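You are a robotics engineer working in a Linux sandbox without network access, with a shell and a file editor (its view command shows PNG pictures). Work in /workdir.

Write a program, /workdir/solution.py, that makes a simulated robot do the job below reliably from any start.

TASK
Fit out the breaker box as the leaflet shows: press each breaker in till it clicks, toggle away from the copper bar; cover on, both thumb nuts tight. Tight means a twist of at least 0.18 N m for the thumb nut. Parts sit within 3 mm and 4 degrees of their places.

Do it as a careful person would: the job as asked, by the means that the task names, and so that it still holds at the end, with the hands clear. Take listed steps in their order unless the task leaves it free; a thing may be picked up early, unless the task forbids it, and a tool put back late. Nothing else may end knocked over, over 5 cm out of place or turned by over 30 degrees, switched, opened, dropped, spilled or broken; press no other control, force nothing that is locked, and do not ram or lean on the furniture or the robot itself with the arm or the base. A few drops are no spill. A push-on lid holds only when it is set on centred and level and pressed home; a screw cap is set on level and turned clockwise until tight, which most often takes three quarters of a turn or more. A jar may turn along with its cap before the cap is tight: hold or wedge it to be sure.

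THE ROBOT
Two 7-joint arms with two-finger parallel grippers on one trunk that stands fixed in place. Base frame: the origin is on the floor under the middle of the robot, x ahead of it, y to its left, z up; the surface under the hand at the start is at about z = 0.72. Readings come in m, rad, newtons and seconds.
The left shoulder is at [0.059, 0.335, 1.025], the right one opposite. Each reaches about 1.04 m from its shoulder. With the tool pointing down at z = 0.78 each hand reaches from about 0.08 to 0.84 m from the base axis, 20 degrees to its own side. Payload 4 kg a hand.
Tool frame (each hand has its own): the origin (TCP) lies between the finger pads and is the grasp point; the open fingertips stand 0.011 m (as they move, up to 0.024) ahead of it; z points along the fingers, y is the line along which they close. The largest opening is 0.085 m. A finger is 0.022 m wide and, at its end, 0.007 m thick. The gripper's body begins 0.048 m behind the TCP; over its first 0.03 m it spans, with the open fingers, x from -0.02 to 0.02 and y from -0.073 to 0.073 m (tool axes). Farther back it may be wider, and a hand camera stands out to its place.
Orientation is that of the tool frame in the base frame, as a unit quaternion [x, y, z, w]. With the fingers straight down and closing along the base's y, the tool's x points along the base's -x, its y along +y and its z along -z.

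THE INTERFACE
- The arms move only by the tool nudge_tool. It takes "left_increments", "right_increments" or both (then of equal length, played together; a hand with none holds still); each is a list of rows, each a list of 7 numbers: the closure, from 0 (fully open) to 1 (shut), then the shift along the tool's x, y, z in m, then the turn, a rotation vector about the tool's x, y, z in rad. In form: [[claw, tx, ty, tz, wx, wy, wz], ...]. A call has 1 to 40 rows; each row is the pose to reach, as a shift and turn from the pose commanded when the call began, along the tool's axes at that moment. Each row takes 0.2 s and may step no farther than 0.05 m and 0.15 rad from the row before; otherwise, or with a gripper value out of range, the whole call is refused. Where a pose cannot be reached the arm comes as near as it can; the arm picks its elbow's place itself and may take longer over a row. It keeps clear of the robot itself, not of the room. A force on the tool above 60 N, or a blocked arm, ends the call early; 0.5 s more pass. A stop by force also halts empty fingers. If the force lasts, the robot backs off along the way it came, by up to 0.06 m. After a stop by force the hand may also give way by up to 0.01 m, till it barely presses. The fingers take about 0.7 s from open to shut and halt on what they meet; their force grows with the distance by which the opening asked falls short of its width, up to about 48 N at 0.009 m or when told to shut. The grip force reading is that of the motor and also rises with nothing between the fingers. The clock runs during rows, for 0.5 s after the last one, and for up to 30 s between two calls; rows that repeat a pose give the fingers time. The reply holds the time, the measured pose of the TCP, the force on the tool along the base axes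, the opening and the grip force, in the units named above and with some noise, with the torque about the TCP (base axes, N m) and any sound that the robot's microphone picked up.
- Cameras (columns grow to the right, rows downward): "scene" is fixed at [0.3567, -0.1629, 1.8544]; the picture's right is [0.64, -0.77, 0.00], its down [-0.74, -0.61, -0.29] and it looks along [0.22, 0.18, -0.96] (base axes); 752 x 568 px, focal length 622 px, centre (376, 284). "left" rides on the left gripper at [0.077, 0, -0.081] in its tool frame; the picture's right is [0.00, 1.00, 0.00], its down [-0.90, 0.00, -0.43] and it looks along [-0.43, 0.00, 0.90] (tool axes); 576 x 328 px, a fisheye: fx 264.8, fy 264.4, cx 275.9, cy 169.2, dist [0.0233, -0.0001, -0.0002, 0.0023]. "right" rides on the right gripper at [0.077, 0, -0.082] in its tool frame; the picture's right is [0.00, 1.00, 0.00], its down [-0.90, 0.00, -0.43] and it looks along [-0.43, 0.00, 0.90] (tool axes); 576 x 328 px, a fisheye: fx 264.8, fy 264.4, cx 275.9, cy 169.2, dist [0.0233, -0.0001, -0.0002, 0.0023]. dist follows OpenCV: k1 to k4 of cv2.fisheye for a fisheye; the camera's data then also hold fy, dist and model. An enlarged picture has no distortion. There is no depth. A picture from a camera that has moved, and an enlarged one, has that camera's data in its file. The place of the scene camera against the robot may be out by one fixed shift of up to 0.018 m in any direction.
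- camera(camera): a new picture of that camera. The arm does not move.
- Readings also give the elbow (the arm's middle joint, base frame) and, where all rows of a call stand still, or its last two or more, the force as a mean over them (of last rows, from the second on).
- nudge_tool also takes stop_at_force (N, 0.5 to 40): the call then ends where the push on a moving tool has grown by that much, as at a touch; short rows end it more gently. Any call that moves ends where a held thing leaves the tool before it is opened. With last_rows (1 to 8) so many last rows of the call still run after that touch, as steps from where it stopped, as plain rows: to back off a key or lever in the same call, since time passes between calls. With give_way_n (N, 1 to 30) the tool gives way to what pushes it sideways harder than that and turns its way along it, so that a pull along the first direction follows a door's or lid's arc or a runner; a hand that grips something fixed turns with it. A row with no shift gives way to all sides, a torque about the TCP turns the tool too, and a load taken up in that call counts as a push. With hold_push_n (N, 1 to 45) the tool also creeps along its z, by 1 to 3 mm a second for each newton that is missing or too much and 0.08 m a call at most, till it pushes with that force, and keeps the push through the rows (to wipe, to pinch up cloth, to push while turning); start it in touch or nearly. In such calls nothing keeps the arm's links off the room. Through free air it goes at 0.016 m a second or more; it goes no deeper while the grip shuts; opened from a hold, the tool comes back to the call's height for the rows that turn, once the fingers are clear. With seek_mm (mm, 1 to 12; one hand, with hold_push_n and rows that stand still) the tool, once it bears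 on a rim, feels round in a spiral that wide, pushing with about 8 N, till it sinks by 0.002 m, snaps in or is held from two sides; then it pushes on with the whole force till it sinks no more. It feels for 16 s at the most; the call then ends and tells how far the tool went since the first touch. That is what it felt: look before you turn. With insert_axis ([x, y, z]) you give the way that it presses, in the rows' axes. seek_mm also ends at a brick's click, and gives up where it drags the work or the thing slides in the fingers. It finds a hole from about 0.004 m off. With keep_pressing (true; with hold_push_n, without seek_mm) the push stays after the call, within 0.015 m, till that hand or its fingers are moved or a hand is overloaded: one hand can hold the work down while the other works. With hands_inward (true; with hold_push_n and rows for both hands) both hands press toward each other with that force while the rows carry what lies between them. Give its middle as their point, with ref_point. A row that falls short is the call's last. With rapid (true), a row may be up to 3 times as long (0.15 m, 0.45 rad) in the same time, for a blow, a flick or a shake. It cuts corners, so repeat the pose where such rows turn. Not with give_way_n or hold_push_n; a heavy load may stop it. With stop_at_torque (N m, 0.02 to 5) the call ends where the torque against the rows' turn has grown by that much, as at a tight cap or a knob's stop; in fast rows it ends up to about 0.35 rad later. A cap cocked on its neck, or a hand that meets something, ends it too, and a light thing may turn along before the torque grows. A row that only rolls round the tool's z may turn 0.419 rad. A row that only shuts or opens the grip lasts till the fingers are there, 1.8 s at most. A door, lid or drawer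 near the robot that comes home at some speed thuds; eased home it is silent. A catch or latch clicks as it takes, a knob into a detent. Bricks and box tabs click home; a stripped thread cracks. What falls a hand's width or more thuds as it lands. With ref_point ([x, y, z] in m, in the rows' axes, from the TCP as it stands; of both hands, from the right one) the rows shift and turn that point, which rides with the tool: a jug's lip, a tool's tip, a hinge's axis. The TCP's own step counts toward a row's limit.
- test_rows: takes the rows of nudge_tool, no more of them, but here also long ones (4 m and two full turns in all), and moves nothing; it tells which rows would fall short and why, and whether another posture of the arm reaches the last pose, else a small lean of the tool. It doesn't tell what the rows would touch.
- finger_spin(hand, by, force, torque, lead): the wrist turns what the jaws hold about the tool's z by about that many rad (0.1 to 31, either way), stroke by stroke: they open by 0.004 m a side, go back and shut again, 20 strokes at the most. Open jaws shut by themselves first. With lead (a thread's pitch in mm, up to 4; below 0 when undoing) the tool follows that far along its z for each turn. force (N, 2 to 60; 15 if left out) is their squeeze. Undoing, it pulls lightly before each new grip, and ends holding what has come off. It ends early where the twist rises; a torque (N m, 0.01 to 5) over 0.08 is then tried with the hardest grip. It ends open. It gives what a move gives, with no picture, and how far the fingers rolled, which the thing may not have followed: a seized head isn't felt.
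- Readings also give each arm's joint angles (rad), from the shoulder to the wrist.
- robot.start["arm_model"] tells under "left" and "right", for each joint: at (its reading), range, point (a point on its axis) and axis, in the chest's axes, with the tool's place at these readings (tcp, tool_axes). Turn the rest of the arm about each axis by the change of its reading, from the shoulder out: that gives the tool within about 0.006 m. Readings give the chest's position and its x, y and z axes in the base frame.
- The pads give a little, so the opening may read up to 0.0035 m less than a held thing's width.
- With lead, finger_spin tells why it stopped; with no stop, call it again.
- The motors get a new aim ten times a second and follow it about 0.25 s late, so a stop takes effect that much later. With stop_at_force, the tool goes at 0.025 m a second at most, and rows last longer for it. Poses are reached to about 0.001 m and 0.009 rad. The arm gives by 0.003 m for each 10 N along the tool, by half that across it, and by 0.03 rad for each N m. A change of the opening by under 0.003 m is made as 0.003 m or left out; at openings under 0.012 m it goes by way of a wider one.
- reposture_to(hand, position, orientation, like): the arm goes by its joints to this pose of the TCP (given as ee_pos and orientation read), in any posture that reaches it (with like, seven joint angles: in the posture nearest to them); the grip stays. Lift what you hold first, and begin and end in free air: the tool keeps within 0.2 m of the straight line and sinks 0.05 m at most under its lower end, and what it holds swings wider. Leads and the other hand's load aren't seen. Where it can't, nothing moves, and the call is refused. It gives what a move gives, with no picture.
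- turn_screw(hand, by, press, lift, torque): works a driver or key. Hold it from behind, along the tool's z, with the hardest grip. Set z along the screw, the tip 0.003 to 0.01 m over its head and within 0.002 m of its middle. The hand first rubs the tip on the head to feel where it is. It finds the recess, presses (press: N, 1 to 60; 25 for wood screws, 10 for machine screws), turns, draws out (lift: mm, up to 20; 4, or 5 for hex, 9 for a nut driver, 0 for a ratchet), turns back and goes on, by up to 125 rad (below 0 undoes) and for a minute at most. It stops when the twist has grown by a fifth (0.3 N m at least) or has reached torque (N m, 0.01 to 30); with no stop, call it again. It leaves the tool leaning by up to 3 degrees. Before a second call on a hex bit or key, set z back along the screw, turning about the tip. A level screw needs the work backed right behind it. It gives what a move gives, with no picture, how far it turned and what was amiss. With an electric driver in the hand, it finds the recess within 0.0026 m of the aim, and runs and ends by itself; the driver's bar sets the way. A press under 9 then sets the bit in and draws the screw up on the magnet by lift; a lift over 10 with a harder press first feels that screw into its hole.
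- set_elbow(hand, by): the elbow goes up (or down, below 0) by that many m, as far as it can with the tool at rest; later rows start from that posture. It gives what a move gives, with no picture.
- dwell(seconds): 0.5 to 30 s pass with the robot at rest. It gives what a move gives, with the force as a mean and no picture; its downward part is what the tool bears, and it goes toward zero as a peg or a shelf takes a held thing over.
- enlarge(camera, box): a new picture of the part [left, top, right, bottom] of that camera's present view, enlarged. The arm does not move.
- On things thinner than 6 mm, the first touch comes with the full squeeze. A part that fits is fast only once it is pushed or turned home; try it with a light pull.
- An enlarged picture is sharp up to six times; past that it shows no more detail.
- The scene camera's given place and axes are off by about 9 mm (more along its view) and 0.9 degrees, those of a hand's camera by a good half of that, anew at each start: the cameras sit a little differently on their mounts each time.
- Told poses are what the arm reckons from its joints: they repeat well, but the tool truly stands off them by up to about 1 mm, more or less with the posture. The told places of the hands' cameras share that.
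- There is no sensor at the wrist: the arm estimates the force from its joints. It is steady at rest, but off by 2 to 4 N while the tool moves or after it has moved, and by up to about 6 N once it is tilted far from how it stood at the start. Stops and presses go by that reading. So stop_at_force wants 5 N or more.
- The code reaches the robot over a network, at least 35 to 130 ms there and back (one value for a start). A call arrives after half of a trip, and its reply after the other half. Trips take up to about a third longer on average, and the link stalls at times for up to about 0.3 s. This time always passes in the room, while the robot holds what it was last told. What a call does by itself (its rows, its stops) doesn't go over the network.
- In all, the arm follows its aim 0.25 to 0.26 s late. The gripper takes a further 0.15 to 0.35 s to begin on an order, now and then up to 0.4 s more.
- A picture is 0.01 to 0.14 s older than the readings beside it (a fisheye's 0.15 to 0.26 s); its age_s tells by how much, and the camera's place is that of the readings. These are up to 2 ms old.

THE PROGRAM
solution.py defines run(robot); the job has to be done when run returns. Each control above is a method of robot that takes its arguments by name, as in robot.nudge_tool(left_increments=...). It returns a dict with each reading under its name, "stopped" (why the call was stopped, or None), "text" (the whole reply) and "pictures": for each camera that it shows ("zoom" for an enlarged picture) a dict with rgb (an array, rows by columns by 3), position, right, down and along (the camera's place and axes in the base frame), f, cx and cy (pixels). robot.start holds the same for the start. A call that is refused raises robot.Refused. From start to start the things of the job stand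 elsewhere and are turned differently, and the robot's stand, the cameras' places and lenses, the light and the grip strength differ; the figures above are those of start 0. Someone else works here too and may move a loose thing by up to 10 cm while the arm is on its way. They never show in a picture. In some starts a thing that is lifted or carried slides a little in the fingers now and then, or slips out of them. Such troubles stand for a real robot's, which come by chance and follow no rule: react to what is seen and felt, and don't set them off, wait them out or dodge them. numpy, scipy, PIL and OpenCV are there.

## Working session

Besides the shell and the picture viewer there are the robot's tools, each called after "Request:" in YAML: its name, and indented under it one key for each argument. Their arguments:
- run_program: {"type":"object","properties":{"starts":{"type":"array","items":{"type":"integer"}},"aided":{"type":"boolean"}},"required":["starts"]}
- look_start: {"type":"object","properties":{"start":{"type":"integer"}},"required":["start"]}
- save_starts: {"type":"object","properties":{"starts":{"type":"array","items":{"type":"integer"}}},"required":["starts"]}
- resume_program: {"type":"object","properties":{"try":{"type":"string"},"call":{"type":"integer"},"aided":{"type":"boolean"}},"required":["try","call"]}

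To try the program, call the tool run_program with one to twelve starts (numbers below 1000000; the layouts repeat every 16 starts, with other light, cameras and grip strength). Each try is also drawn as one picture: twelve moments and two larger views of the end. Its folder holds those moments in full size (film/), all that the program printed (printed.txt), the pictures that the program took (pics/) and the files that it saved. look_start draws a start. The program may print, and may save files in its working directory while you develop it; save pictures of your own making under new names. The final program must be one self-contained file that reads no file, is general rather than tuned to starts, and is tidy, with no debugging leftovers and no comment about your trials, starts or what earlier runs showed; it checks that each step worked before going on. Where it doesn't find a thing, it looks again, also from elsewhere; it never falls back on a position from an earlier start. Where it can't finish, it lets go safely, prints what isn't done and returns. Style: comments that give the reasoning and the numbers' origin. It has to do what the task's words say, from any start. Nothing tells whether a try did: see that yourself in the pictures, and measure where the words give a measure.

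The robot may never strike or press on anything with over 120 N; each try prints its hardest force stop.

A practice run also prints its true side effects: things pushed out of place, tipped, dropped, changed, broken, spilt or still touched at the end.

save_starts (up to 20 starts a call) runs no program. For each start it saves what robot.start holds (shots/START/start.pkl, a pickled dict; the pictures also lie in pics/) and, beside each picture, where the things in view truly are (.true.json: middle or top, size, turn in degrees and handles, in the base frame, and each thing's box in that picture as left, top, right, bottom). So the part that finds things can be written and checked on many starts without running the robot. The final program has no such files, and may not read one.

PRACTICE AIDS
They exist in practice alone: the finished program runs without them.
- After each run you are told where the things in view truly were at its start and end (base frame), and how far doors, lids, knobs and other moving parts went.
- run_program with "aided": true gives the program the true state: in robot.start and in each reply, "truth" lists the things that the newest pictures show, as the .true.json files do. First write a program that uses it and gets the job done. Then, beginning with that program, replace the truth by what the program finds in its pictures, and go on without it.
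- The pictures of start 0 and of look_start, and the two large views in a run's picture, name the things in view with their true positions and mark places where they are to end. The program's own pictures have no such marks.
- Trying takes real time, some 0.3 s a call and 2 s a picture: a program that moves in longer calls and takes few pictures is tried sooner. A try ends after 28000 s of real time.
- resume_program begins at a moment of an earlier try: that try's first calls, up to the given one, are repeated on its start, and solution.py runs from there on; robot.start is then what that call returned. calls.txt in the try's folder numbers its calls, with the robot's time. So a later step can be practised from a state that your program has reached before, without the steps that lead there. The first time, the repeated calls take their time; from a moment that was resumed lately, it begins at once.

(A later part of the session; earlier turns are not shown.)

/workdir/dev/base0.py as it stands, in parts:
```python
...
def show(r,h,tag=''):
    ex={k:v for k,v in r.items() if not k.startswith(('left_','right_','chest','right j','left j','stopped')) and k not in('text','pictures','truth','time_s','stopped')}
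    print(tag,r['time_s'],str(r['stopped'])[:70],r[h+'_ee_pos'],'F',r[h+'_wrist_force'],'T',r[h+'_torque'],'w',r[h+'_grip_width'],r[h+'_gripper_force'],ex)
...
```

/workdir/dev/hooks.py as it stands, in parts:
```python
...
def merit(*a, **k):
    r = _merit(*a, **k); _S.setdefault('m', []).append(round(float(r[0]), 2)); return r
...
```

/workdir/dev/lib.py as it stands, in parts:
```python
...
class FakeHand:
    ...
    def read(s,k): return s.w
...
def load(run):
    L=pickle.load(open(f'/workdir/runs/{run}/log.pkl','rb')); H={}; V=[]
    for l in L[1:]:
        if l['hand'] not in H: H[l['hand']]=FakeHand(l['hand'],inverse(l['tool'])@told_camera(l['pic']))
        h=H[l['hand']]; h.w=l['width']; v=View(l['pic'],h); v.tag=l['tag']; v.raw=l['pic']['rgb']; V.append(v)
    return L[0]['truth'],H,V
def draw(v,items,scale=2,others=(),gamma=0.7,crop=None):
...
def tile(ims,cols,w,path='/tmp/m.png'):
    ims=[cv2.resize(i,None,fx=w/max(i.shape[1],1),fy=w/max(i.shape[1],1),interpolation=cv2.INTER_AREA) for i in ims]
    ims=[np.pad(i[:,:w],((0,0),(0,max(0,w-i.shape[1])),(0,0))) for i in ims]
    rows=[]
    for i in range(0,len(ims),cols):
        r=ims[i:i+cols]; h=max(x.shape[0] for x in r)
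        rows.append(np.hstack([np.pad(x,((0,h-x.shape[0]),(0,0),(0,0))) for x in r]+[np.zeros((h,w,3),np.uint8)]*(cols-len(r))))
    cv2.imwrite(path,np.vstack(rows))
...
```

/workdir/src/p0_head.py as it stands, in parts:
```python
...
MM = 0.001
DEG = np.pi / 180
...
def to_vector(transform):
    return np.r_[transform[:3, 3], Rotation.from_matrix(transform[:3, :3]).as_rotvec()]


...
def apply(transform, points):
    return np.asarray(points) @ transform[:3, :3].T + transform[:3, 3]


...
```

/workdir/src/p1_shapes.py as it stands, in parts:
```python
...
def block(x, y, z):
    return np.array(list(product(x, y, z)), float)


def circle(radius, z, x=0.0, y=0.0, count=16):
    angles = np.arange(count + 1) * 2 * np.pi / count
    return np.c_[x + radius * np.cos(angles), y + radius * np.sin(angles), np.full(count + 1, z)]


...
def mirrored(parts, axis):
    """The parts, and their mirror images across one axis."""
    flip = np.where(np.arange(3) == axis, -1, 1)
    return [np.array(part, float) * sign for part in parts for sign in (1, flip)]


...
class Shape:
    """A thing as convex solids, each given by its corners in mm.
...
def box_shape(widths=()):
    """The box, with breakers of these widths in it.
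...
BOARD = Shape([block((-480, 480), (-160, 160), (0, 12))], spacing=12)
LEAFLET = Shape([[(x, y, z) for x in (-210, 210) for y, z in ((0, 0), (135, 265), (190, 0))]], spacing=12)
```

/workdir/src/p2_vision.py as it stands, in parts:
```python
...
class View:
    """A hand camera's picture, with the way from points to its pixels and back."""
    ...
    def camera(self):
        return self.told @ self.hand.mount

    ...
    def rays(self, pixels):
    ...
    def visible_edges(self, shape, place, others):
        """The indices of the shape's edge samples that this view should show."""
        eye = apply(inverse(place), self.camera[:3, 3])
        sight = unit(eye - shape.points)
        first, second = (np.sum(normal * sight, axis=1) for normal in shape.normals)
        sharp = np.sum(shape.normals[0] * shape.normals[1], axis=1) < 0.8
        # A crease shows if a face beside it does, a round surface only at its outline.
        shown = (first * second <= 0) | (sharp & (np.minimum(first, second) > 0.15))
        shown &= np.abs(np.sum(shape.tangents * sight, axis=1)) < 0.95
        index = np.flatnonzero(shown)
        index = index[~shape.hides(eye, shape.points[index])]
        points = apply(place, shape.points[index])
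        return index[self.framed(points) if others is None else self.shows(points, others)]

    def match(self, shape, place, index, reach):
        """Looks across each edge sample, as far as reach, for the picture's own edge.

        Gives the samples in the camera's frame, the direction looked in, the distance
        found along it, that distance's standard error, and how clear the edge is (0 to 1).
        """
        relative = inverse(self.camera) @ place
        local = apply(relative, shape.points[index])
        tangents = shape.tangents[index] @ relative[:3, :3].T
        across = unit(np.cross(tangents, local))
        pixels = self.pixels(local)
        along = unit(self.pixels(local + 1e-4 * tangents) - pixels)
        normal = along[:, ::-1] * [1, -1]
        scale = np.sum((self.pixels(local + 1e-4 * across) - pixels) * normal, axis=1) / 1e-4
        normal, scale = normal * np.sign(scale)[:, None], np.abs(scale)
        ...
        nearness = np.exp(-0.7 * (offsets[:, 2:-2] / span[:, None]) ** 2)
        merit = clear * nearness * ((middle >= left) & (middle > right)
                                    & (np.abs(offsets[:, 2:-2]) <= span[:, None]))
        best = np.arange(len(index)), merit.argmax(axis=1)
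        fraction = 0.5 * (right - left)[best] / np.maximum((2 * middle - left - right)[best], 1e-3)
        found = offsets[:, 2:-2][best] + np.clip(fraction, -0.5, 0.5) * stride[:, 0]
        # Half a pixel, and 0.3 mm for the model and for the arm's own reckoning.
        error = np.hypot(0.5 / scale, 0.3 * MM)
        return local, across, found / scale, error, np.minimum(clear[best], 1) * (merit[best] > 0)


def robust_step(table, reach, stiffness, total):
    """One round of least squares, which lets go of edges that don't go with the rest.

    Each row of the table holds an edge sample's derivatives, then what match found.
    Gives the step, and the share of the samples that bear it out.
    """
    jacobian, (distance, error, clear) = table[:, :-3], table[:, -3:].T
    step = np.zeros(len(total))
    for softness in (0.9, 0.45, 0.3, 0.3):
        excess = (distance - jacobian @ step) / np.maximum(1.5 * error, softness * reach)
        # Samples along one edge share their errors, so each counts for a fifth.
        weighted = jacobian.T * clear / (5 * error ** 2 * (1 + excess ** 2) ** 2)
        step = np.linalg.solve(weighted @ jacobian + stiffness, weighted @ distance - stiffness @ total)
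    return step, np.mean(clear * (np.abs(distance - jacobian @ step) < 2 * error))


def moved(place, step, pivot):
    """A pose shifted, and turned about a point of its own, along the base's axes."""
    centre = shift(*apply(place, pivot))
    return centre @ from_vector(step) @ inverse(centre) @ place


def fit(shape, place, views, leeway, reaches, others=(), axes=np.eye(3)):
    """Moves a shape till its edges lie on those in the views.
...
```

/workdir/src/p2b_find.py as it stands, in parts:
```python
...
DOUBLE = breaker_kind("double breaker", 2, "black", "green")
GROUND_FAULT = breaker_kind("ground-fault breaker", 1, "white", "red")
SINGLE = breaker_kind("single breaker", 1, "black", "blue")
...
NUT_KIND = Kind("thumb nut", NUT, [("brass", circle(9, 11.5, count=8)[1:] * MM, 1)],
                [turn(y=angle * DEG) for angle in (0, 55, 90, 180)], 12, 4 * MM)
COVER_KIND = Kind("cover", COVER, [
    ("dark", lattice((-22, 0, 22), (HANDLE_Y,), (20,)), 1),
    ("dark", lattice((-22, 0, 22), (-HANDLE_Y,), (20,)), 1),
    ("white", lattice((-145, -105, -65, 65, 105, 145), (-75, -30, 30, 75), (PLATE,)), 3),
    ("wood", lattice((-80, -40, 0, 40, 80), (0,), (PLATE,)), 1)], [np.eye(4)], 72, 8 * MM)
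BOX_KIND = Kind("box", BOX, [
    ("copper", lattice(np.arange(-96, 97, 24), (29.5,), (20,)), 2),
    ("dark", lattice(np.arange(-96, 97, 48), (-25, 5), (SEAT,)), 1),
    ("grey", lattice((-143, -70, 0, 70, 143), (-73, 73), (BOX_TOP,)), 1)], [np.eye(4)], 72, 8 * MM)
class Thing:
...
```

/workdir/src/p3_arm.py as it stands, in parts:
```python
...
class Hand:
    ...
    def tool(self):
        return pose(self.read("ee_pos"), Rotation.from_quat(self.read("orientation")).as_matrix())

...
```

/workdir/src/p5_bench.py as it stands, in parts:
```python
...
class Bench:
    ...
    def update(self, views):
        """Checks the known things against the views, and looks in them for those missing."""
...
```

```bash
cd /workdir; wc -l src/*; wc -l runs/009_start0/log.txt; grep -v " pic " runs/009_start0/log.txt | cut -c1-230 | head -120
```

```text
   92 src/p0_head.py
  180 src/p1_shapes.py
  215 src/p2_vision.py
  182 src/p2b_find.py
  150 src/p3_arm.py
  198 src/p4_plan.py
  279 src/p5_bench.py
  296 src/p6_job.py
 1592 total
569 runs/009_start0/log.txt
   23.3 TUNE right [ 0.5  5.5 -7.5  0.3  0.3  0.1] [0.94, 0.92, 0.95] [594.5 -69.9 732.4] -89.99 [1.0, 0.9900000095367432, 1.0099999904632568]
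   39.4 TUNE left [-4.8  0.  -9.8  0.2  0.5 -0.3] [0.88, 0.96, 0.97] [594.2 -70.  731.7] -90.03 [1.0099999904632568, 0.9800000190734863, 1.0199999809265137]
   39.4 TAKE_STOCK 3.4
   65.2 FIXTURES [0.57, 0.89] 2 [array([39.9, 44.8,  0. ]), array([ 39.1, 214.9,   0.1])]
   65.2  box True [0.94] 1 [-0.5  0.5  0.9  0.1]
   65.2 STOCK [('dou', [625, 138, 758], 91), ('gro', [463, 212, 741], 89), ('gro', [770, 129, 747], 88), ('sin', [476, 316, 744], 80), ('sin', [744, 367, 746], 90), ('sin', [821, 196, 740], 97), ('sin', [627, 386, 741], 103), ('co
   65.2 FIT_BREAKER 11.1
   65.2 PICK right double breaker [625.1 137.5 758.1] tilt 91 width 40 final False fwd [-0.8 -0.  -0.6] tooltilt 36
   80.0  confirm double breaker True [0.67, 0.67] [-0.9 -0.4 -0.5 -0.2  0.5 -0.1]
   84.5 #40 nudge_ r {'stop_at_force': 8} p [590.3 148.1 768.7] F [-1.2  3.2  0.4] w 54.5  
   88.0  hold 0.73 0.73 1 [-1.1  0.1 -0.3  0.1  0.6 -0. ]
   88.0 SET_ASIDE 13.3
   93.3  hold 0.54 0.62 42 [-5.4 -0.2  3.4  0.   5.7 -0.2]
   94.8  hold 0.66 0.66 42 [-4.6 -0.2  1.1 -0.1  6.7 -0.1]
   97.2 #50 nudge_ r {'stop_at_force': 6} p [385.4  64.  798.4] F [-1.1 -0.3  1.2] w 40.0  
  100.5 PICK right double breaker [379.   70.1 757.2] tilt 0 width 40 final True fwd [ 0.  0. -1.] tooltilt 0
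  104.5  confirm double breaker False [0.24] [0. 0. 0. 0. 0. 0.]
  104.5 TAKE_STOCK 15.8
  117.6  box True [0.99] 1 [ 0.6 -0.1 -0.4  0. ]
  117.6  confirm ground-fault breaker True [0.84] [ 0.  -0.1 -0.4  0.3 -1.5  0.1]
  117.6  confirm single breaker False [0.39] [ 0.  0.  0.  0. -0.  0.]
  117.6 STOCK [('gro', [463, 212, 740], 90), ('gro', [770, 129, 747], 88), ('sin', [744, 367, 746], 90), ('sin', [821, 196, 740], 97), ('sin', [627, 386, 741], 103), ('cov', [595, -409, 754], 0), ('thu', [729, -378, 741], 2), ('th
  145.3  box True [0.94] 1 [-0.5  0.   0.3 -0. ]
  145.3  confirm ground-fault breaker True [0.79] [ 0.1  0.4  0.6 -0.1  1.2  0. ]
  145.3  confirm ground-fault breaker True [0.73, 0.69] [ 0.3  0.3  0.1  0.2 -1.5 -0.4]
  145.3  confirm single breaker True [0.7, 0.68] [-1.3  0.4  0.4  0.3 -0.   0.7]
  145.3  confirm single breaker True [0.69] [ 0.6  0.5 -0.7 -0.9  0.8 -0.6]
  145.3  confirm single breaker True [0.64] [ 0.7  0.6 -0.4  0.2 -0.7 -0.2]
  145.3  confirm cover True [0.85, 0.84] [ 0.4 -0.1  0.1  0.  -0.1  0. ]
  145.3  confirm thumb nut True [0.68] [-0.  -0.9  1.1 -3.2 -1.  -0.1]
  145.3  confirm thumb nut True [0.73] [ 1.7 -0.7 -0.4 -2.9 -4.9  0.1]
  145.3 STOCK [('gro', [463, 211, 741], 89), ('gro', [770, 129, 746], 90), ('sin', [744, 368, 744], 90), ('sin', [820, 196, 742], 96), ('sin', [627, 385, 741], 103), ('cov', [595, -410, 754], 0), ('thu', [729, -378, 742], 4), ('th
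  145.3 PICK right double breaker [383.8  65.2 758.4] tilt 1 width 40 final True fwd [ 0.  0. -1.] tooltilt 1
  157.3  confirm double breaker True [0.51, 0.52] [ 0.2  0.7 -0.7  1.1  0.6 -0.3]
  161.7 #83 nudge_ r {'stop_at_force': 8} p [383.8  65.3 795.1] F [0.4 1.6 2. ] w 54.5  
  165.2  hold 0.5 0.51 42 [-0.3  0.1 -0.4  0.2  0.2  0.1]
  168.6  hold 0.74 0.74 1 [-0.3  0.1 -0.5  0.3  0.2  0.1]
  168.6  box True [1.0] 1 [-0.1 -0.5 -0.1 -0. ]
  172.8 #90 nudge_ r {'stop_at_force': 8} p [593.9   7.6 835.1] F [-0.1  1.6 -2. ] w 40.0  
  172.8  lower -> 0.3 in box [-77.3  -0.6  28.3  -0.3   0.4  -0.2]
  172.8  hold 0.8 0.8 1 [-0.5  0.1 -0.3  0.3  0.5  0.2]
  172.8  box True [0.95] 1 [ 0.4  0.4  0.3 -0. ]
  173.9 #92 nudge_ r {'stop_at_force': 10} p [594.9   7.2 828.8] F [-0.5  0.9 -2.7] w 40.0  
  173.9  lower -> -0.4 in box [-76.8   0.7  21.6   0.3   0.1   0.3]
  175.1 #93 nudge_ r {'stop_at_force': 6} p [594.9   7.2 820.8] F [-0.9  1.8 -1.4] w 40.0  stopped in row 2 (right hand): the force on the tool changed by as much as was asked; the commanded pose now lies on the row's line, as far
  175.1  lower -> 2.6 in box [-76.8   0.7  13.6   0.3   0.1   0.3]
  177.3 #94 nudge_ r {'hold_push_n': 14} p [595.2   7.7 820.4] F [-4.  -0.7 11.7] w 40.0  
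  179.4 #95 nudge_ r {'hold_push_n': 22} p [594.9   6.9 819.2] F [-7.2 -2.3 19.3] w 40.0 {'heard': 'snap'} 
  182.0 #96 nudge_ r {'hold_push_n': 2} p [594.8   6.9 819.2] F [-0.7  2.2  0.6] w 40.0  
  185.4 FIT_BREAKER 22.6
  185.4 PICK left ground-fault breaker [462.5 211.5 741. ] tilt 89 width 40 final False fwd [-0.7 -0.  -0.7] tooltilt 46
  195.6  confirm ground-fault breaker True [0.79] [ 0.   0.1  0.1  0.1 -0.4 -0.2]
  200.0 #103 nudge_ l {'stop_at_force': 8} p [461.5 172.5 754.1] F [ 0.9 -3.9  5. ] w 54.5  
  203.5  hold 0.27 0.33 42 [  3.5  -0.1   6.7  -0.  -40.4  -0. ]
  203.5 SET_ASIDE 25.0
  207.4 UNWIND left [379.9 -27.9 784.7] [0.552, 0.843, -0.532, 1.642, 0.578, 0.89, 0.234]
  214.3 #111 repost l {} p [ 449.8  300.  1049.2] F [ 2.1 -2.3 -1.4] w 40.0  
  218.3  hold 0.2 0.6 42 [-6.5 -0.2  6.2 -0.1  4.4 -0. ]
  222.8  hold 0.48 0.59 42 [-2.5 -0.2  5.  -0.2 -5.2  0.1]
  224.5  hold 0.55 0.55 42 [-2.5 -0.3  4.9 -0.3 -5.1  0.1]
  226.8 #120 nudge_ l {'stop_at_force': 6} p [390.   81.1 800.7] F [ 0.8  2.1 -1.6] w 40.0  
  230.1 PICK right ground-fault breaker [379.   70.1 757.2] tilt 0 width 40 final True fwd [ 0.  0. -1.] tooltilt 0
  241.4  confirm ground-fault breaker True [0.57, 0.57] [ 1.6 -1.7  0.9 -0.   0.   0.5]
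  245.9 #128 nudge_ r {'stop_at_force': 8} p [381.6  70.9 795.6] F [-0.5  2.3  1.9] w 54.5  
  249.4  hold 0.57 0.62 42 [-1.3 -0.1 -0.2 -0.1  1.  -0. ]
  254.7  hold 0.6 0.6 42 [-1.3 -0.2 -0.3 -0.1  1.  -0.1]
  254.7  box True [0.96] 1 [-0.5  0.  -0.3 -0. ]
  259.1 #135 nudge_ r {'stop_at_force': 8} p [594.4 -35.2 835. ] F [0.4 0.6 0.4] w 40.0  
  259.1  lower -> 0.1 in box [-35.2   0.1  28.1   0.2  -0.2  -0.1]
  259.1  hold 0.53 0.56 42 [-0.7 -0.2  0.1 -0.2  0.5 -0.1]
  259.1  box True [0.95] 1 [-1.1  0.1 -0.  -0. ]
  260.7 #137 nudge_ r {'stop_at_force': 10} p [594.3 -31.5 828.9] F [ 0.7  0.  -1.5] w 40.0  
  260.7  lower -> -0.4 in box [-37.4  -0.6  21.6  -0.2  -0.2   0.2]
  262.0 #138 nudge_ r {'stop_at_force': 6} p [594.9 -31.9 821.3] F [0.  0.9 1.6] w 40.0  stopped in row 2 (right hand): the force on the tool changed by as much as was asked; the commanded pose now lies on the row's line, as far a
  262.0  lower -> 3.0 in box [-36.9   0.1  14.   -0.1  -0.2  -0.2]
  264.1 #139 nudge_ r {'hold_push_n': 14} p [595.3 -32.  821.2] F [-2.3 -0.3 11.2] w 40.0  
  266.3 #140 nudge_ r {'hold_push_n': 22} p [595.7 -31.8 821. ] F [-5.4 -1.5 20.2] w 40.0  
  268.4 #141 nudge_ r {'hold_push_n': 30} p [595.  -31.8 819.9] F [-10.1  -4.5  29.3] w 40.0 {'heard': 'snap'} 
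  271.0 #142 nudge_ r {'hold_push_n': 2} p [594.9 -31.8 820. ] F [-0.5  1.5  0.7] w 40.0  
  274.3 FIT_BREAKER 29.4
  274.3 PICK left single breaker [476.8 316.4 744.8] tilt 80 width 74 final False fwd [-0.7 -0.  -0.7] tooltilt 36
  288.9  confirm single breaker True [0.83] [-0.7 -1.6 -0.1 -1.   0.7  0.6]
  293.3 #150 nudge_ l {'stop_at_force': 8} p [472.  314.7 751.8] F [ 1.5  2.5 -1.1] w 85.3  
  296.8  hold 0.89 0.89 1 [-0.3 -0.1  0.4 -0.   0.5 -0. ]
  296.8 SET_ASIDE 32.0
  303.5  hold 0.88 0.88 1 [-0.1 -0.1  0.7 -0.1  1.7 -0.1]
  305.8 #158 nudge_ l {'stop_at_force': 6} p [384.7  76.1 756.2] F [2.3 3.4 0.4] w 73.9  stopped in row 2 (left hand): the force on the tool changed by as much as was asked; the commanded pose now lies on the row's line, as far al
  309.3 PICK right single breaker [379.   70.1 757.2] tilt 0 width 40 final True fwd [ 0.  0. -1.] tooltilt 0
  321.9  confirm single breaker True [0.49, 0.55] [ 0.3  0.6  0.6  0.   0.  -0.3]
  326.3 #167 nudge_ r {'stop_at_force': 8} p [379.4  70.9 794.8] F [0.2 0.4 0.4] w 53.9  
  330.1  hold 0.44 0.5 42 [-0.8 -0.1 -0.5 -0.1  0.6 -0. ]
  335.3  hold 0.78 0.78 1 [-0.8 -0.2 -0.5 -0.1  0.5  0. ]
  335.3  box True [0.96] 1 [ 0.9 -0.2 -0.2  0.1]
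  339.5 #174 nudge_ r {'stop_at_force': 8} p [595.1 -59.9 834.2] F [ 0.1  1.9 -1.7] w 40.0  
  339.5  lower -> -0.3 in box [-10.2   0.6  27.7  -0.    0.1  -0.3]
  339.5  hold 0.86 0.86 1 [-0.5 -0.2 -0.6 -0.1  0.4 -0.1]
  339.5  box True [0.97] 1 [ 0.   0.4  0.7 -0. ]
  340.6 #176 nudge_ r {'stop_at_force': 10} p [595.3 -57.  829.5] F [ 0.3  1.  -1.1] w 40.0  
  340.6  lower -> 0.4 in box [-12.9   0.4  22.4  -0.    0.1  -0.2]
  341.9 #177 nudge_ r {'stop_at_force': 6} p [595.3 -57.4 820.6] F [0.6 1.  0.3] w 40.0  stopped in row 2 (right hand): the force on the tool changed by as much as was asked; the commanded pose now lies on the row's line, as far a
  341.9  lower -> 2.5 in box [-12.4   0.5  13.5   0.    0.   -0.2]
  344.1 #178 nudge_ r {'hold_push_n': 14} p [595.7 -57.  820.3] F [-3.1 -0.6 12.7] w 40.0  
  346.2 #179 nudge_ r {'hold_push_n': 22} p [595.2 -56.8 819.2] F [-7.  -0.5 20.5] w 40.0 {'heard': 'snap'} 
  348.8 #180 nudge_ r {'hold_push_n': 2} p [595.1 -56.9 819.2] F [-0.8  4.2  0.3] w 40.0  
  352.1 FIT_BREAKER 35.0
  352.1 PICK left single breaker [627.4 385.2 741. ] tilt 103 width 74 final False fwd [-0.9 -0.  -0.3] tooltilt 34
  368.4  confirm single breaker True [0.78] [-0.4 -0.9  1.4 -0.7  0.1  0.5]
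  372.8 #190 nudge_ l {'stop_at_force': 8} p [625.9 383.9 749.2] F [ 1.6  2.9 -1. ] w 85.3  
  376.3  hold 0.74 0.74 1 [-0.9 -0.1  0.4 -0.2  0.   0.1]
  376.3 SET_ASIDE 37.4
  381.0  hold 0.75 0.75 1 [-0.9 -0.1  0.4 -0.3 -0.1  0.1]
  383.1 #198 nudge_ l {'stop_at_force': 6} p [374.7 129.8 740.6] F [ 2.  -0.2  4.1] w 73.9  
  386.4 PICK left single breaker [379.1 130.1 732.2] tilt 90 width 74 final False fwd [-0.8 -0.  -0.6] tooltilt 35
  390.1  confirm single breaker True [0.77, 0.77] [ 0.2  0.5  0.4  0.6 -0.   0. ]
  394.6 #204 nudge_ l {'stop_at_force': 8} p [376.5 129.8 740.9] F [0.9 0.6 1.2] w 85.3  
  398.4  hold 0.67 0.69 42 [-0.8 -0.   0.9 -0.1  1.2 -0. ]
  398.4 SET_ASIDE 40.1
  405.1  hold 0.48 0.51 42 [-0.5  0.   0.6 -0.1  1.2 -0. ]
  407.5 #212 nudge_ l {'stop_at_force': 6} p [384.9  16.4 755.2] F [0.7 4.5 1.1] w 73.9  
  410.8 PICK right single breaker [379.   10.1 757.2] tilt 0 width 40 final True fwd [ 0.  0. -1.] tooltilt 0
```

```bash
cd /workdir; cat >> dev/lib.py <<'E'
KINDS={k.name:k for k in (DOUBLE,GROUND_FAULT,SINGLE,NUT_KIND,COVER_KIND,BOX_KIND)}
def logview(e):
    h=FakeHand(e['hand'],e['lens']); h.mount=e['mount']; h.balance=e['balance']; h.w=e['width']
    pic=dict(e['pic']); pic['rgb']=cv2.imdecode(pic['jpg'],1); v=View(pic,h); v.raw=pic['rgb']; v.e=e
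    v.things=[Thing(KINDS.get(n),p,{'board':BOARD,'leaflet':LEAFLET,'box':box_shape(e['widths'])}.get(n)) for n,p in e['things']]
    v.screens=[t for t in v.things if t.shape is not BOARD]
    return v
def logs(run): return pickle.load(open(f'/workdir/runs/{run}/log.pkl','rb'))
def label(im,s):
    im=np.ascontiguousarray(im); cv2.putText(im,str(s),(5,int(im.shape[1]/18)+4),0,im.shape[1]/650,(0,0,255),max(1,im.shape[1]//350)); return im
def V6(T): v=to_vector(T); return np.r_[v[:3]*1e3,v[3:]/DEG]
E
cat > tools/show.py <<'E'
# show.py run cols width idx... : logged pictures with what the program believed before each
exec(open('/workdir/dev/lib.py').read())
L=logs(sys.argv[1]); ims=[]
for i in sys.argv[4:]:
    plain=i.endswith('p'); i=int(i.rstrip('p')); e=L[i]; v=logview(e)
    items=[(KINDS[e['load']].shape,v.tool@e['hold'])] if e['load'] else []
    items+=[(t.shape,t.pose) for t in v.things]
    ims.append(label(draw(v,[] if plain else items,2),f"{i} {e['who'][-2]}"))
tile(ims,int(sys.argv[2]),int(sys.argv[3]))
E
grep " pic " runs/009_start0/log.txt | awk '{print $1,$4,$5,$6,$7}' | sed -n 17,62p | paste -sd'|'
```

```text
65.2 16 r look_at sweep|80.0 17 r pick g|88.0 18 r check_hold g|93.3 19 r check_hold g|94.8 20 r check_hold g|104.5 21 r pick g|107.5 22 r look_at take_stock|117.6 23 r look_at take_stock|123.3 24 r look_at sweep|125.4 25 r look_at sweep|127.5 26 r look_at sweep|129.8 27 r look_at sweep|132.2 28 r look_at sweep|141.1 29 l look_at sweep|143.2 30 l look_at sweep|145.3 31 l look_at sweep|157.3 32 r pick g|165.2 33 r check_hold g|168.6 34 r aim fetch|172.8 35 r aim fit_breaker|195.6 36 l pick g|203.5 37 l check_hold g|218.3 38 l check_hold g|222.8 39 l check_hold g|224.5 40 l check_hold g|241.4 41 r pick g|249.4 42 r check_hold g|254.7 43 r aim fetch|259.1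 44 r aim fit_breaker|288.9 45 l pick g|296.8 46 l check_hold g|303.5 47 l check_hold g|321.9 48 r pick g|330.1 49 r check_hold g|335.3 50 r aim fetch|339.5 51 r aim fit_breaker|368.4 52 l pick g|376.3 53 l check_hold g|381.0 54 l check_hold g|390.1 55 l pick g|398.4 56 l check_hold g|405.1 57 l check_hold g|423.5 58 r pick g|431.2 59 r check_hold g|436.4 60 r aim fetch|440.8 61 r aim fit_breaker
```

```bash
cd /workdir; python3 tools/show.py 009_start0 4 400 17 18 19 21 32 33 34 35 36 37 38p 40p 41 42 44 49
```

```text
(no output)
```

View /tmp/m.png

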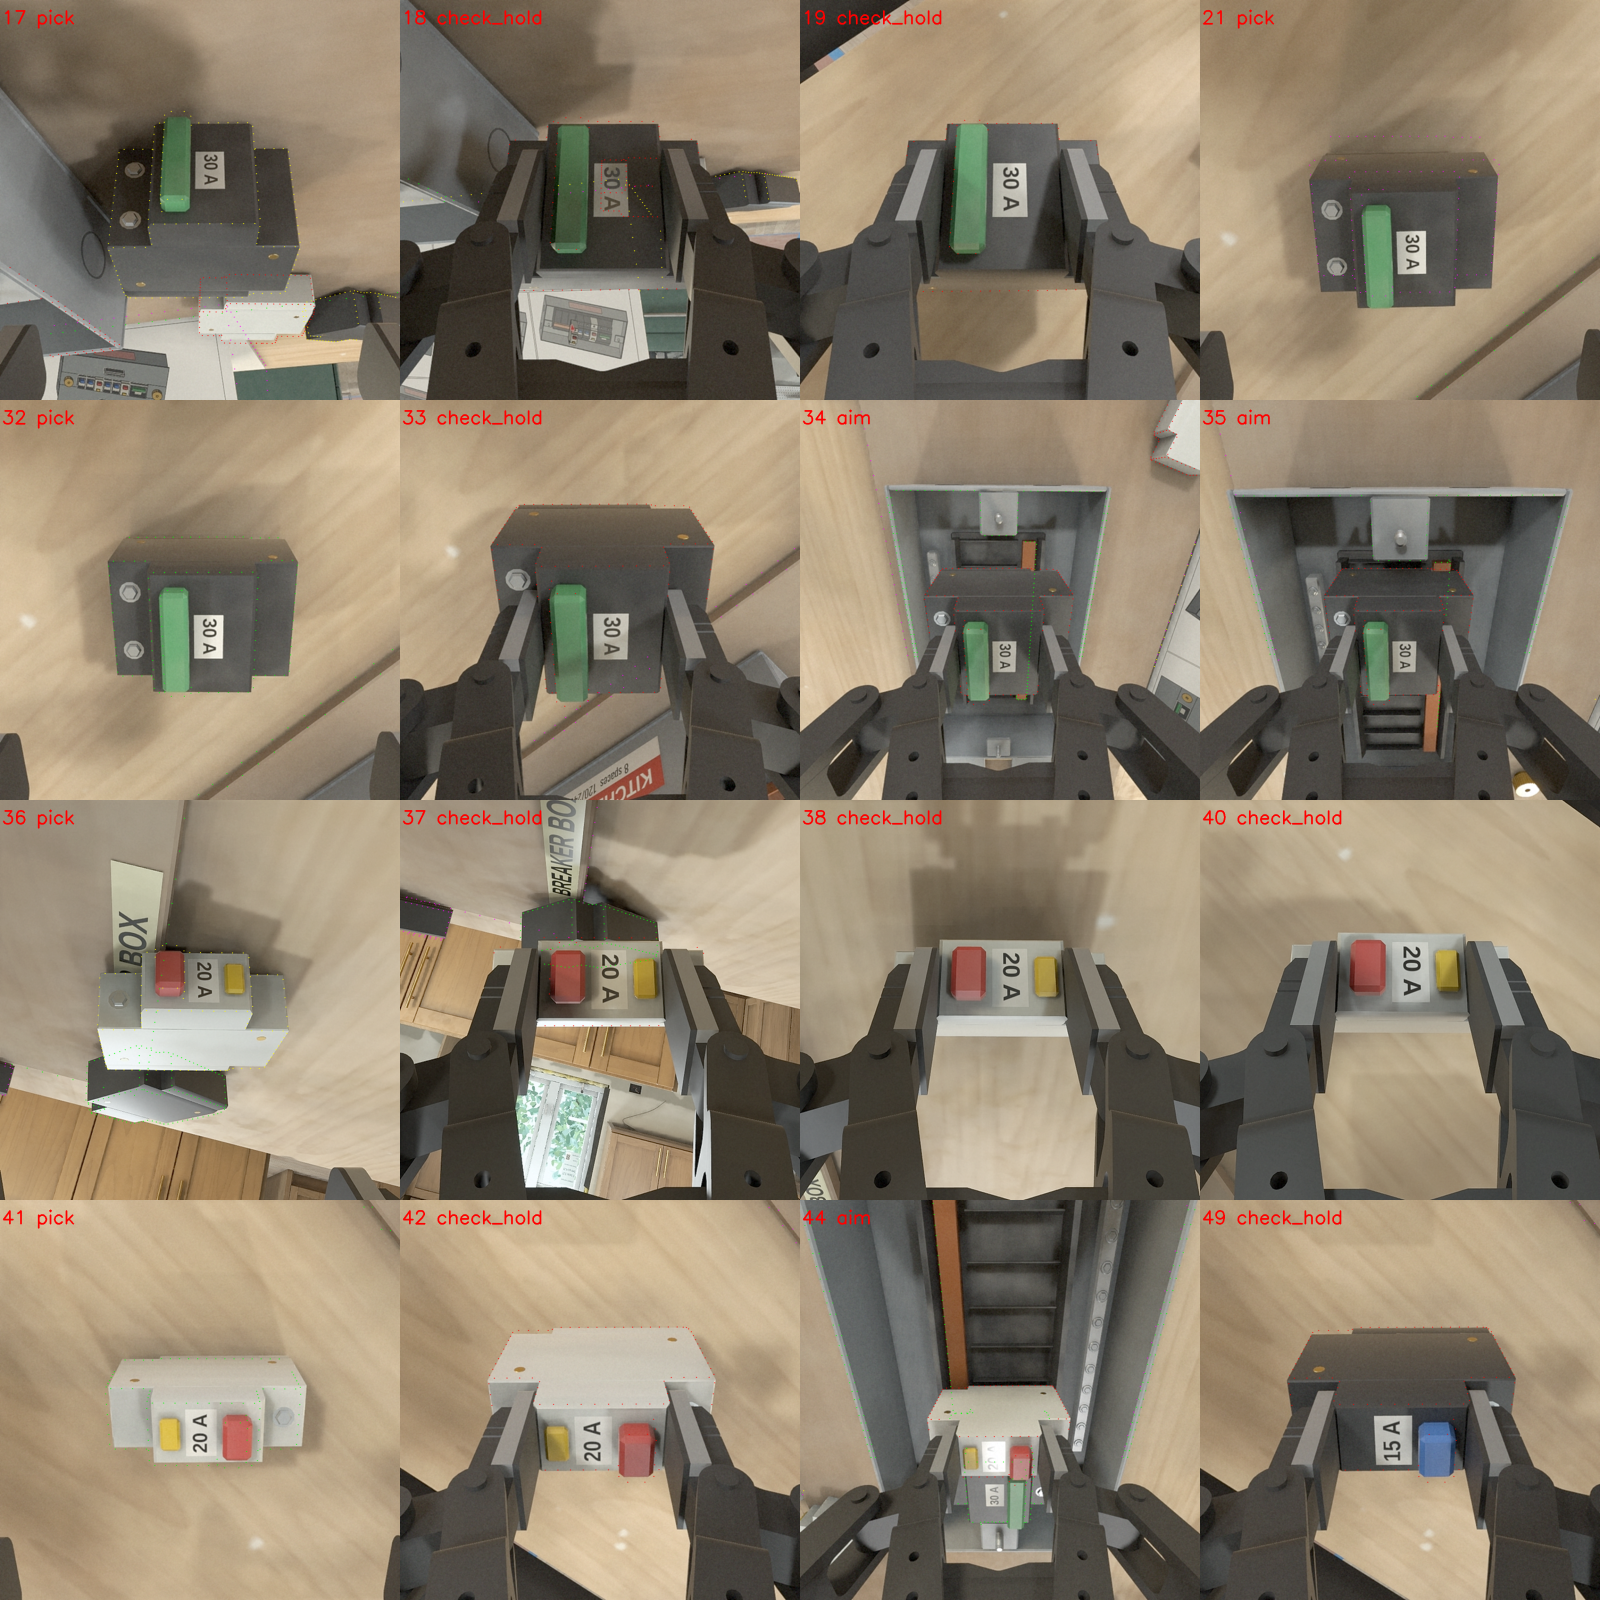

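```bash
cd /workdir; cat > /tmp/t8.py <<'E'
exec(open('/workdir/dev/lib.py').read())
L=logs('009_start0'); ims=[]
for i,(a,b,c,d) in ((42,(110,470,160,420)),(41,(130,460,200,400)),(17,(140,450,150,440)),(36,(125,435,200,410)),(46,(60,520,100,480)),(45,(130,450,170,440))):
    v=logview(L[i]); im=(255*(v.raw[c:d,a:b,::-1]/255.)**(0.55 if i in(17,46,45) else 1.3)).astype(np.uint8); ims.append(cv2.resize(im,None,fx=3,fy=3,interpolation=cv2.INTER_CUBIC))
tile(ims,2,760)
E
python3 /tmp/t8.py
```

```text
(no output)
```

View /tmp/m.png

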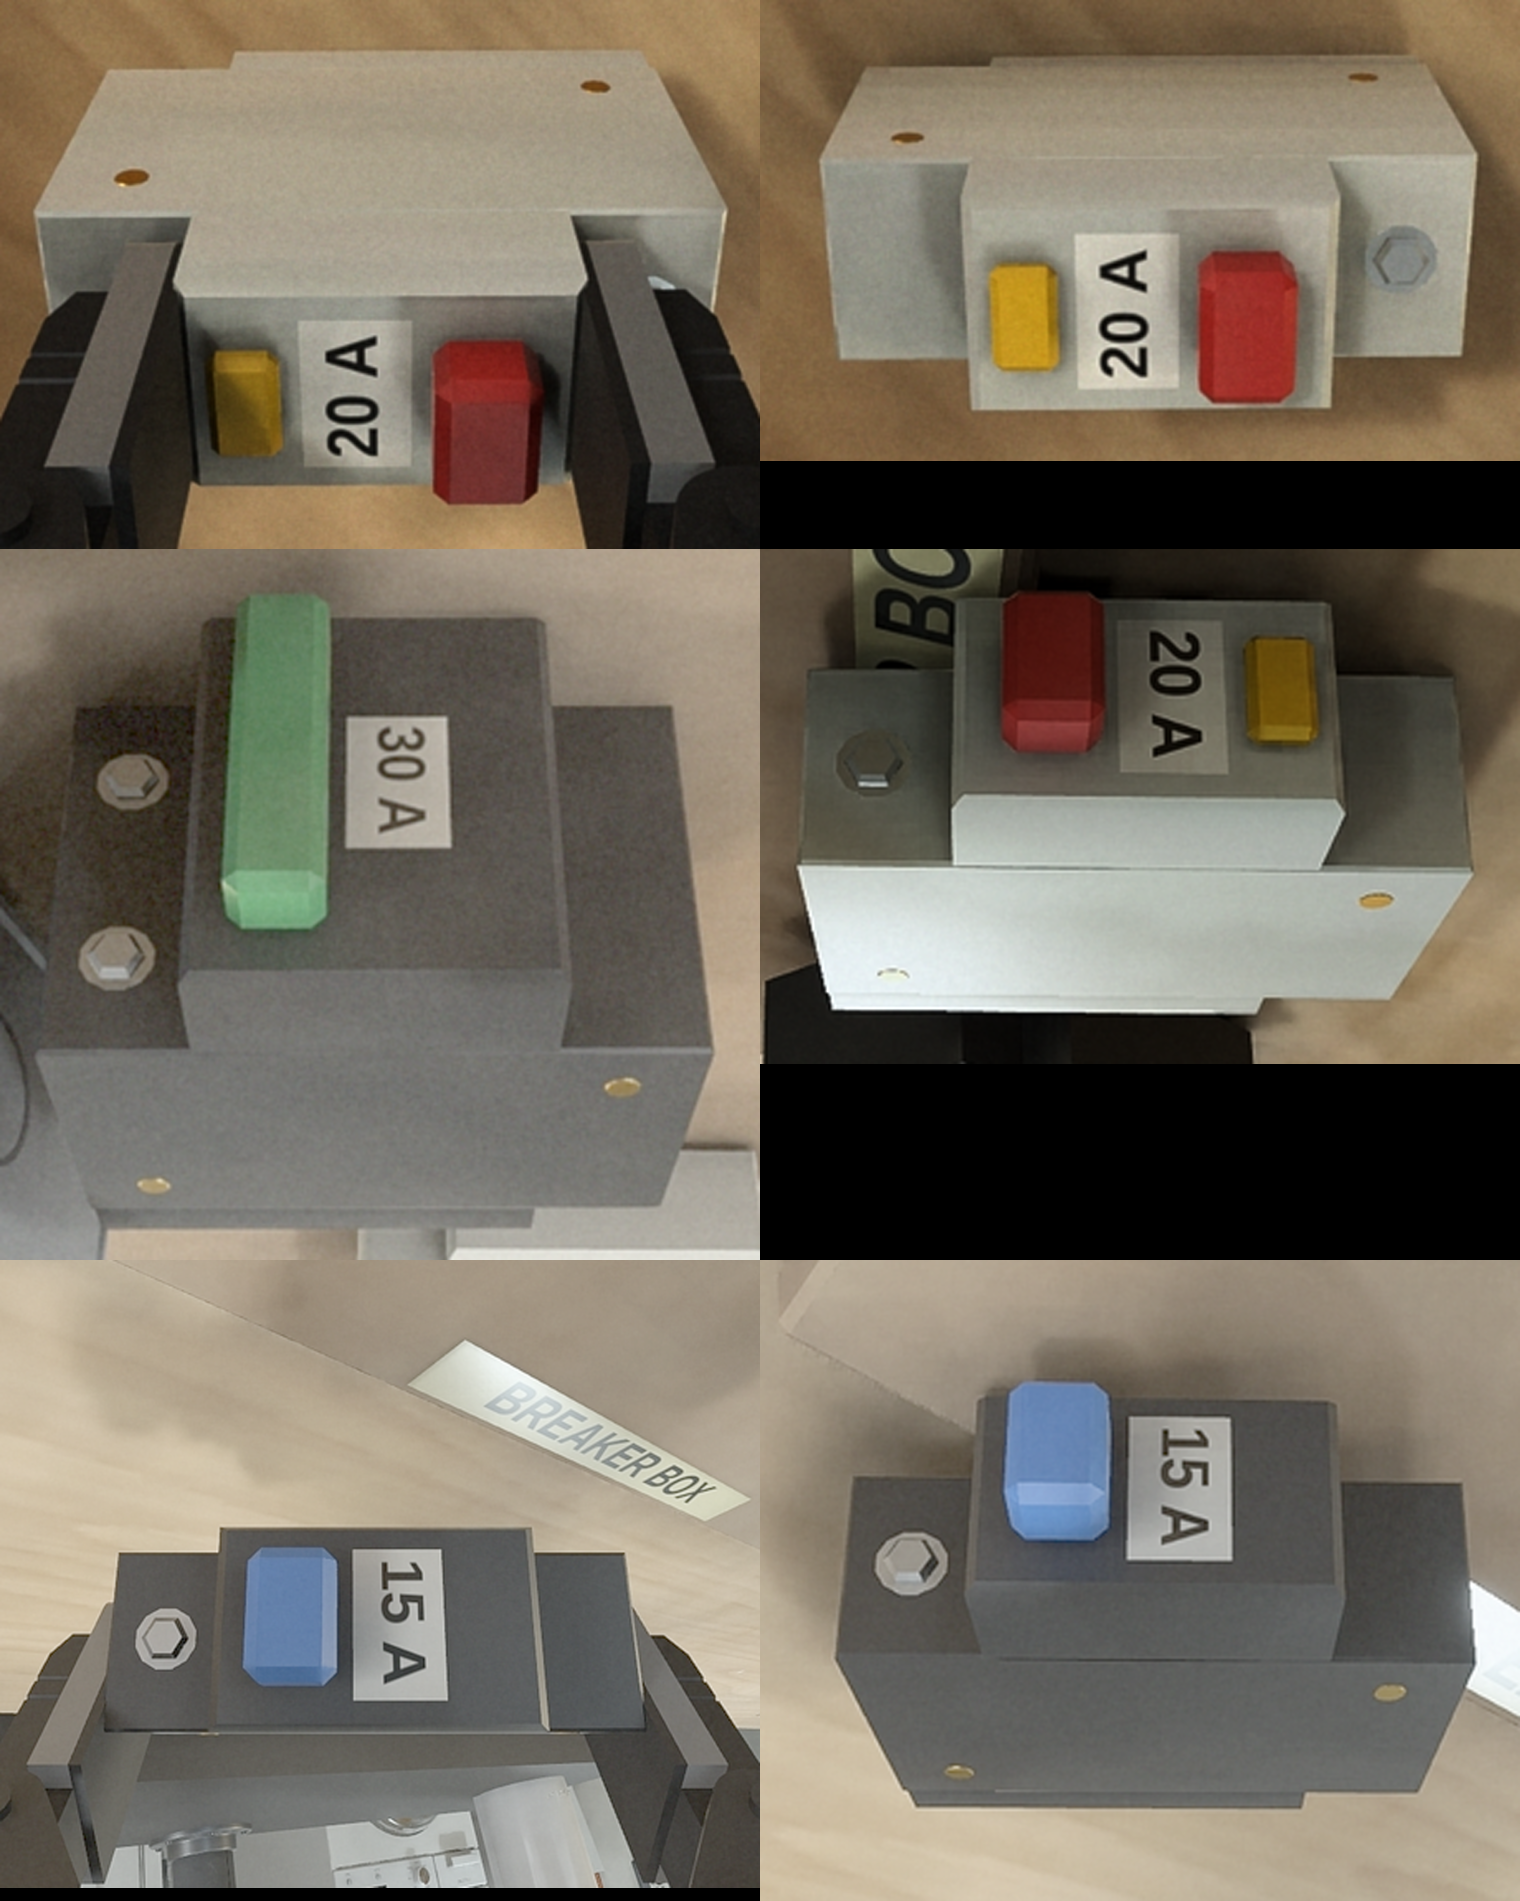

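```bash
cd /workdir; python3 - <<'E'
p='src/p2_vision.py'; s=open(p).read()
s=s.replace("axis=1) < 0.8\n","axis=1) < 0.6\n")
s=s.replace('''        Gives the samples in the camera's frame, the direction looked in, the distance
        found along it, that distance's standard error, and how clear the edge is (0 to 1).
''','''        Gives the samples in the camera's frame, the direction looked in, the distance
        found along it, that distance's standard error, how clear the edge is (0 to 1),
        and how surely it should show: a crease between faces of one colour often doesn't.
''')
s=s.replace('''        return local, across, found / scale, error, np.minimum(clear[best], 1) * (merit[best] > 0)
''','''        crease = np.all([np.sum(normals[index] @ relative[:3, :3].T * local, axis=1) < 0
                         for normals in shape.normals], axis=0)
        return (local, across, found / scale, error, np.minimum(clear[best], 1) * (merit[best] > 0),
                np.where(crease, 0.3, 1.0))
''')
s=s.replace("jacobian, (distance, error, clear) = table[:, :-3], table[:, -3:].T","jacobian, (distance, error, clear, due) = table[:, :-4], table[:, -4:].T")
s=s.replace("return step, np.mean(clear * (np.abs(distance - jacobian @ step) < 2 * error))","return step, np.average(clear * (np.abs(distance - jacobian @ step) < 2 * error), weights=due)")
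open(p,'w').write(s)
E
cat > /tmp/t9.py <<'E'
exec(open('/workdir/dev/lib.py').read())
from scipy.spatial import cKDTree
P0=dict(hb=.2,u=37,sh=50,nz=8.5,f0=-37,f1=21,f0b=-35,f1b=21,fi=.4,fib=2,fz=4,ni=.5,nu=20,nt=65.5,nc=1,ti=4.2,t0=-15,t1=-5,tt=75,tc=1.8,l0=-3,l1=9,lh=9,r1u=28,r1w=42.5,r2u=-28,r2w=17.5,rr=2,su=-28.5,sr=4.2,bu0=10.5,bu1=17,bh=6,bt=68.5)
sig={k:1.5 for k in P0}; sig.update(u=.05,sh=.3,nu=.1)
def chamfered(x,y,z,c):
    ins=lambda r:(r[0]+c,r[1]-c)
    return np.vstack([block(x,ins(y),(z[0],z[1]-c)),block(ins(x),y,(z[0],z[1]-c)),block(ins(x),ins(y),z)])
def build(p,slots,gf):
    g=type('P',(),p); H=slots*12.7; S=lambda i:(i-H,H-i)
    solids=[block(S(g.hb),(-g.u,g.u),(g.nz,g.sh)),
      np.vstack([block(S(g.fi),(g.f0,g.f1),(g.fz,g.nz)),block(S(g.fib),(g.f0b,g.f1b),(0,))]),
      np.vstack([block(S(g.ni),(-g.nu,g.nu),(g.sh,g.nt-g.nc)),block(S(g.ni),(g.nc-g.nu,g.nu-g.nc),(g.nt,))]),
      chamfered(S(g.ti),(g.t0,g.t1),(g.nt,g.tt),g.tc)]
    if gf: solids.append(chamfered((-g.bh,g.bh),(g.bu0,g.bu1),(g.nt,g.bt),1))
    lines=[] if gf else [[(-g.lh,g.l0,g.nt),(g.lh,g.l0,g.nt),(g.lh,g.l1,g.nt),(-g.lh,g.l1,g.nt),(-g.lh,g.l0,g.nt)]]
    lines+=mirrored([circle(g.rr,H,u,w,6)[:,[2,0,1]] for u,w in((g.r1u,g.r1w),(g.r2u,g.r2w))],0)
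    if not gf: lines+=[circle(g.sr,g.sh+.3,x,g.su,8) for x in (np.arange(slots)-(slots-1)/2)*25.4]
    return Shape(solids,lines=lines,spacing=3)
KS={'double breaker':(2,0),'single breaker':(1,0),'ground-fault breaker':(1,1)}
D=[]; sh={k:build(P0,*a) for k,a in KS.items()}
for run in sys.argv[1:]:
  for i,e in enumerate(logs(run)):
    if e['who'][-2] not in('pick','check_hold'): continue
    v=logview(e)
    if e['load']: name,P=e['load'],v.tool@e['hold']
    else:
        ax=v.rays([288,288]); t=min((t for t in v.things if t.kind),key=lambda t:np.linalg.norm(np.cross(t.middle-v.camera[:3,3],ax))); name,P=t.kind.name,t.pose
    if name not in KS: continue
    P,s=fit(sh[name],P,[v],[.003]*3+[.07]*3,(5,4,3,2,1.5,1,1))
    if s>.55: D.append([v,name,P,s,i])
print(len(D),np.mean([d[3] for d in D]))
p=dict(P0); K=list(p); nk=len(K)
for it in range(7):
    sh={k:build(p,*a) for k,a in KS.items()}; der={}
    for n,a in KS.items():
        dd=[]
        for k in K:
            s2=build({**p,k:p[k]+0.01},*a); j=cKDTree(s2.points).query(sh[n].points)[1]; d=(s2.points[j]-sh[n].points)/0.01; d[np.abs(d).max(1)>.0025]=0; dd.append(d)
        der[n]=np.array(dd)
    parts=[]; N=nk+6*len(D); tot=np.zeros(N); lee=np.r_[[sig[k] for k in K],([.003]*3+[.05]*3)*len(D)]; tot[:nk]=[p[k]-P0[k] for k in K]; reach=(2,2,1.5,1.2,1,1,.8)[it]*MM
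    for di,(v,n,P,_,_) in enumerate(D):
        shape=sh[n]; idx=v.visible_edges(shape,P,()); local,across,*rest=v.match(shape,P,idx,reach)
        way=across@v.camera[:3,:3].T; lever=apply(v.camera,local)-apply(P,shape.middle)
        J=np.zeros((len(idx),N)); J[:,:nk]=np.einsum('kni,ni->nk',der[n][:,idx],way@P[:3,:3]); J[:,nk+6*di:nk+6*di+6]=np.c_[way,np.cross(lever,way)]
        parts.append(np.column_stack([J,*rest]))
    step,sup=robust_step(np.vstack(parts),reach,np.diag(1/lee**2),tot)
    for i,k in enumerate(K): p[k]+=step[i]
    for di,d in enumerate(D): d[2]=moved(d[2],step[nk+6*di:nk+6*di+6],sh[d[1]].middle)
    print(round(sup,3),end=' ')
print({k:round(float(v),2) for k,v in p.items()})
S=[fit(sh[n],P,[v],[.003]*3+[.07]*3,(1,1))[1] for v,n,P,_,_ in D]; print(np.round(S,2))
o=np.argsort(S); tile([label(draw(D[k][0],[(sh[D[k][1]],D[k][2])],2,crop=25,gamma=.6),D[k][4]) for k in list(o[:4])+list(o[-2:])],3,520)
E
python3 /tmp/t9.py 009_start0
```

```text
56 0.8543953929955345
0.909 0.862 0.886 0.896 0.899 0.899 0.9 {'hb': 0.59, 'u': 37.0, 'sh': 50.2, 'nz': 9.11, 'f0': -37.01, 'f1': 21.07, 'f0b': -35.81, 'f1b': 21.31, 'fi': 1.51, 'fib': 2.85, 'fz': 1.35, 'ni': 1.09, 'nu': 20.06, 'nt': 65.33, 'nc': 1.42, 'ti': 5.34, 't0': -15.03, 't1': -4.99, 'tt': 74.43, 'tc': 1.56, 'l0': -3.05, 'l1': 8.04, 'lh': 9.04, 'r1u': 27.92, 'r1w': 42.65, 'r2u': -27.81, 'r2w': 18.02, 'rr': 2.19, 'su': -28.98, 'sr': 4.56, 'bu0': 10.01, 'bu1': 16.94, 'bh': 5.86, 'bt': 68.44}
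[0.92 0.93 0.77 0.75 0.82 0.94 0.86 1.   0.84 0.89 0.89 0.81 0.94 0.98 0.96 0.89 0.97 0.85 0.95 0.91 0.93 0.96 0.91 0.88 0.97 0.82 0.88 0.9  0.88 0.96 0.93 0.86 0.75
 0.93 0.94 0.92 0.94 1.   0.99 0.9  0.96 0.93 0.8  0.59 0.9  0.89 0.89 0.91 0.93 0.88 0.84 0.86 0.97 0.97 0.89 0.98]
```

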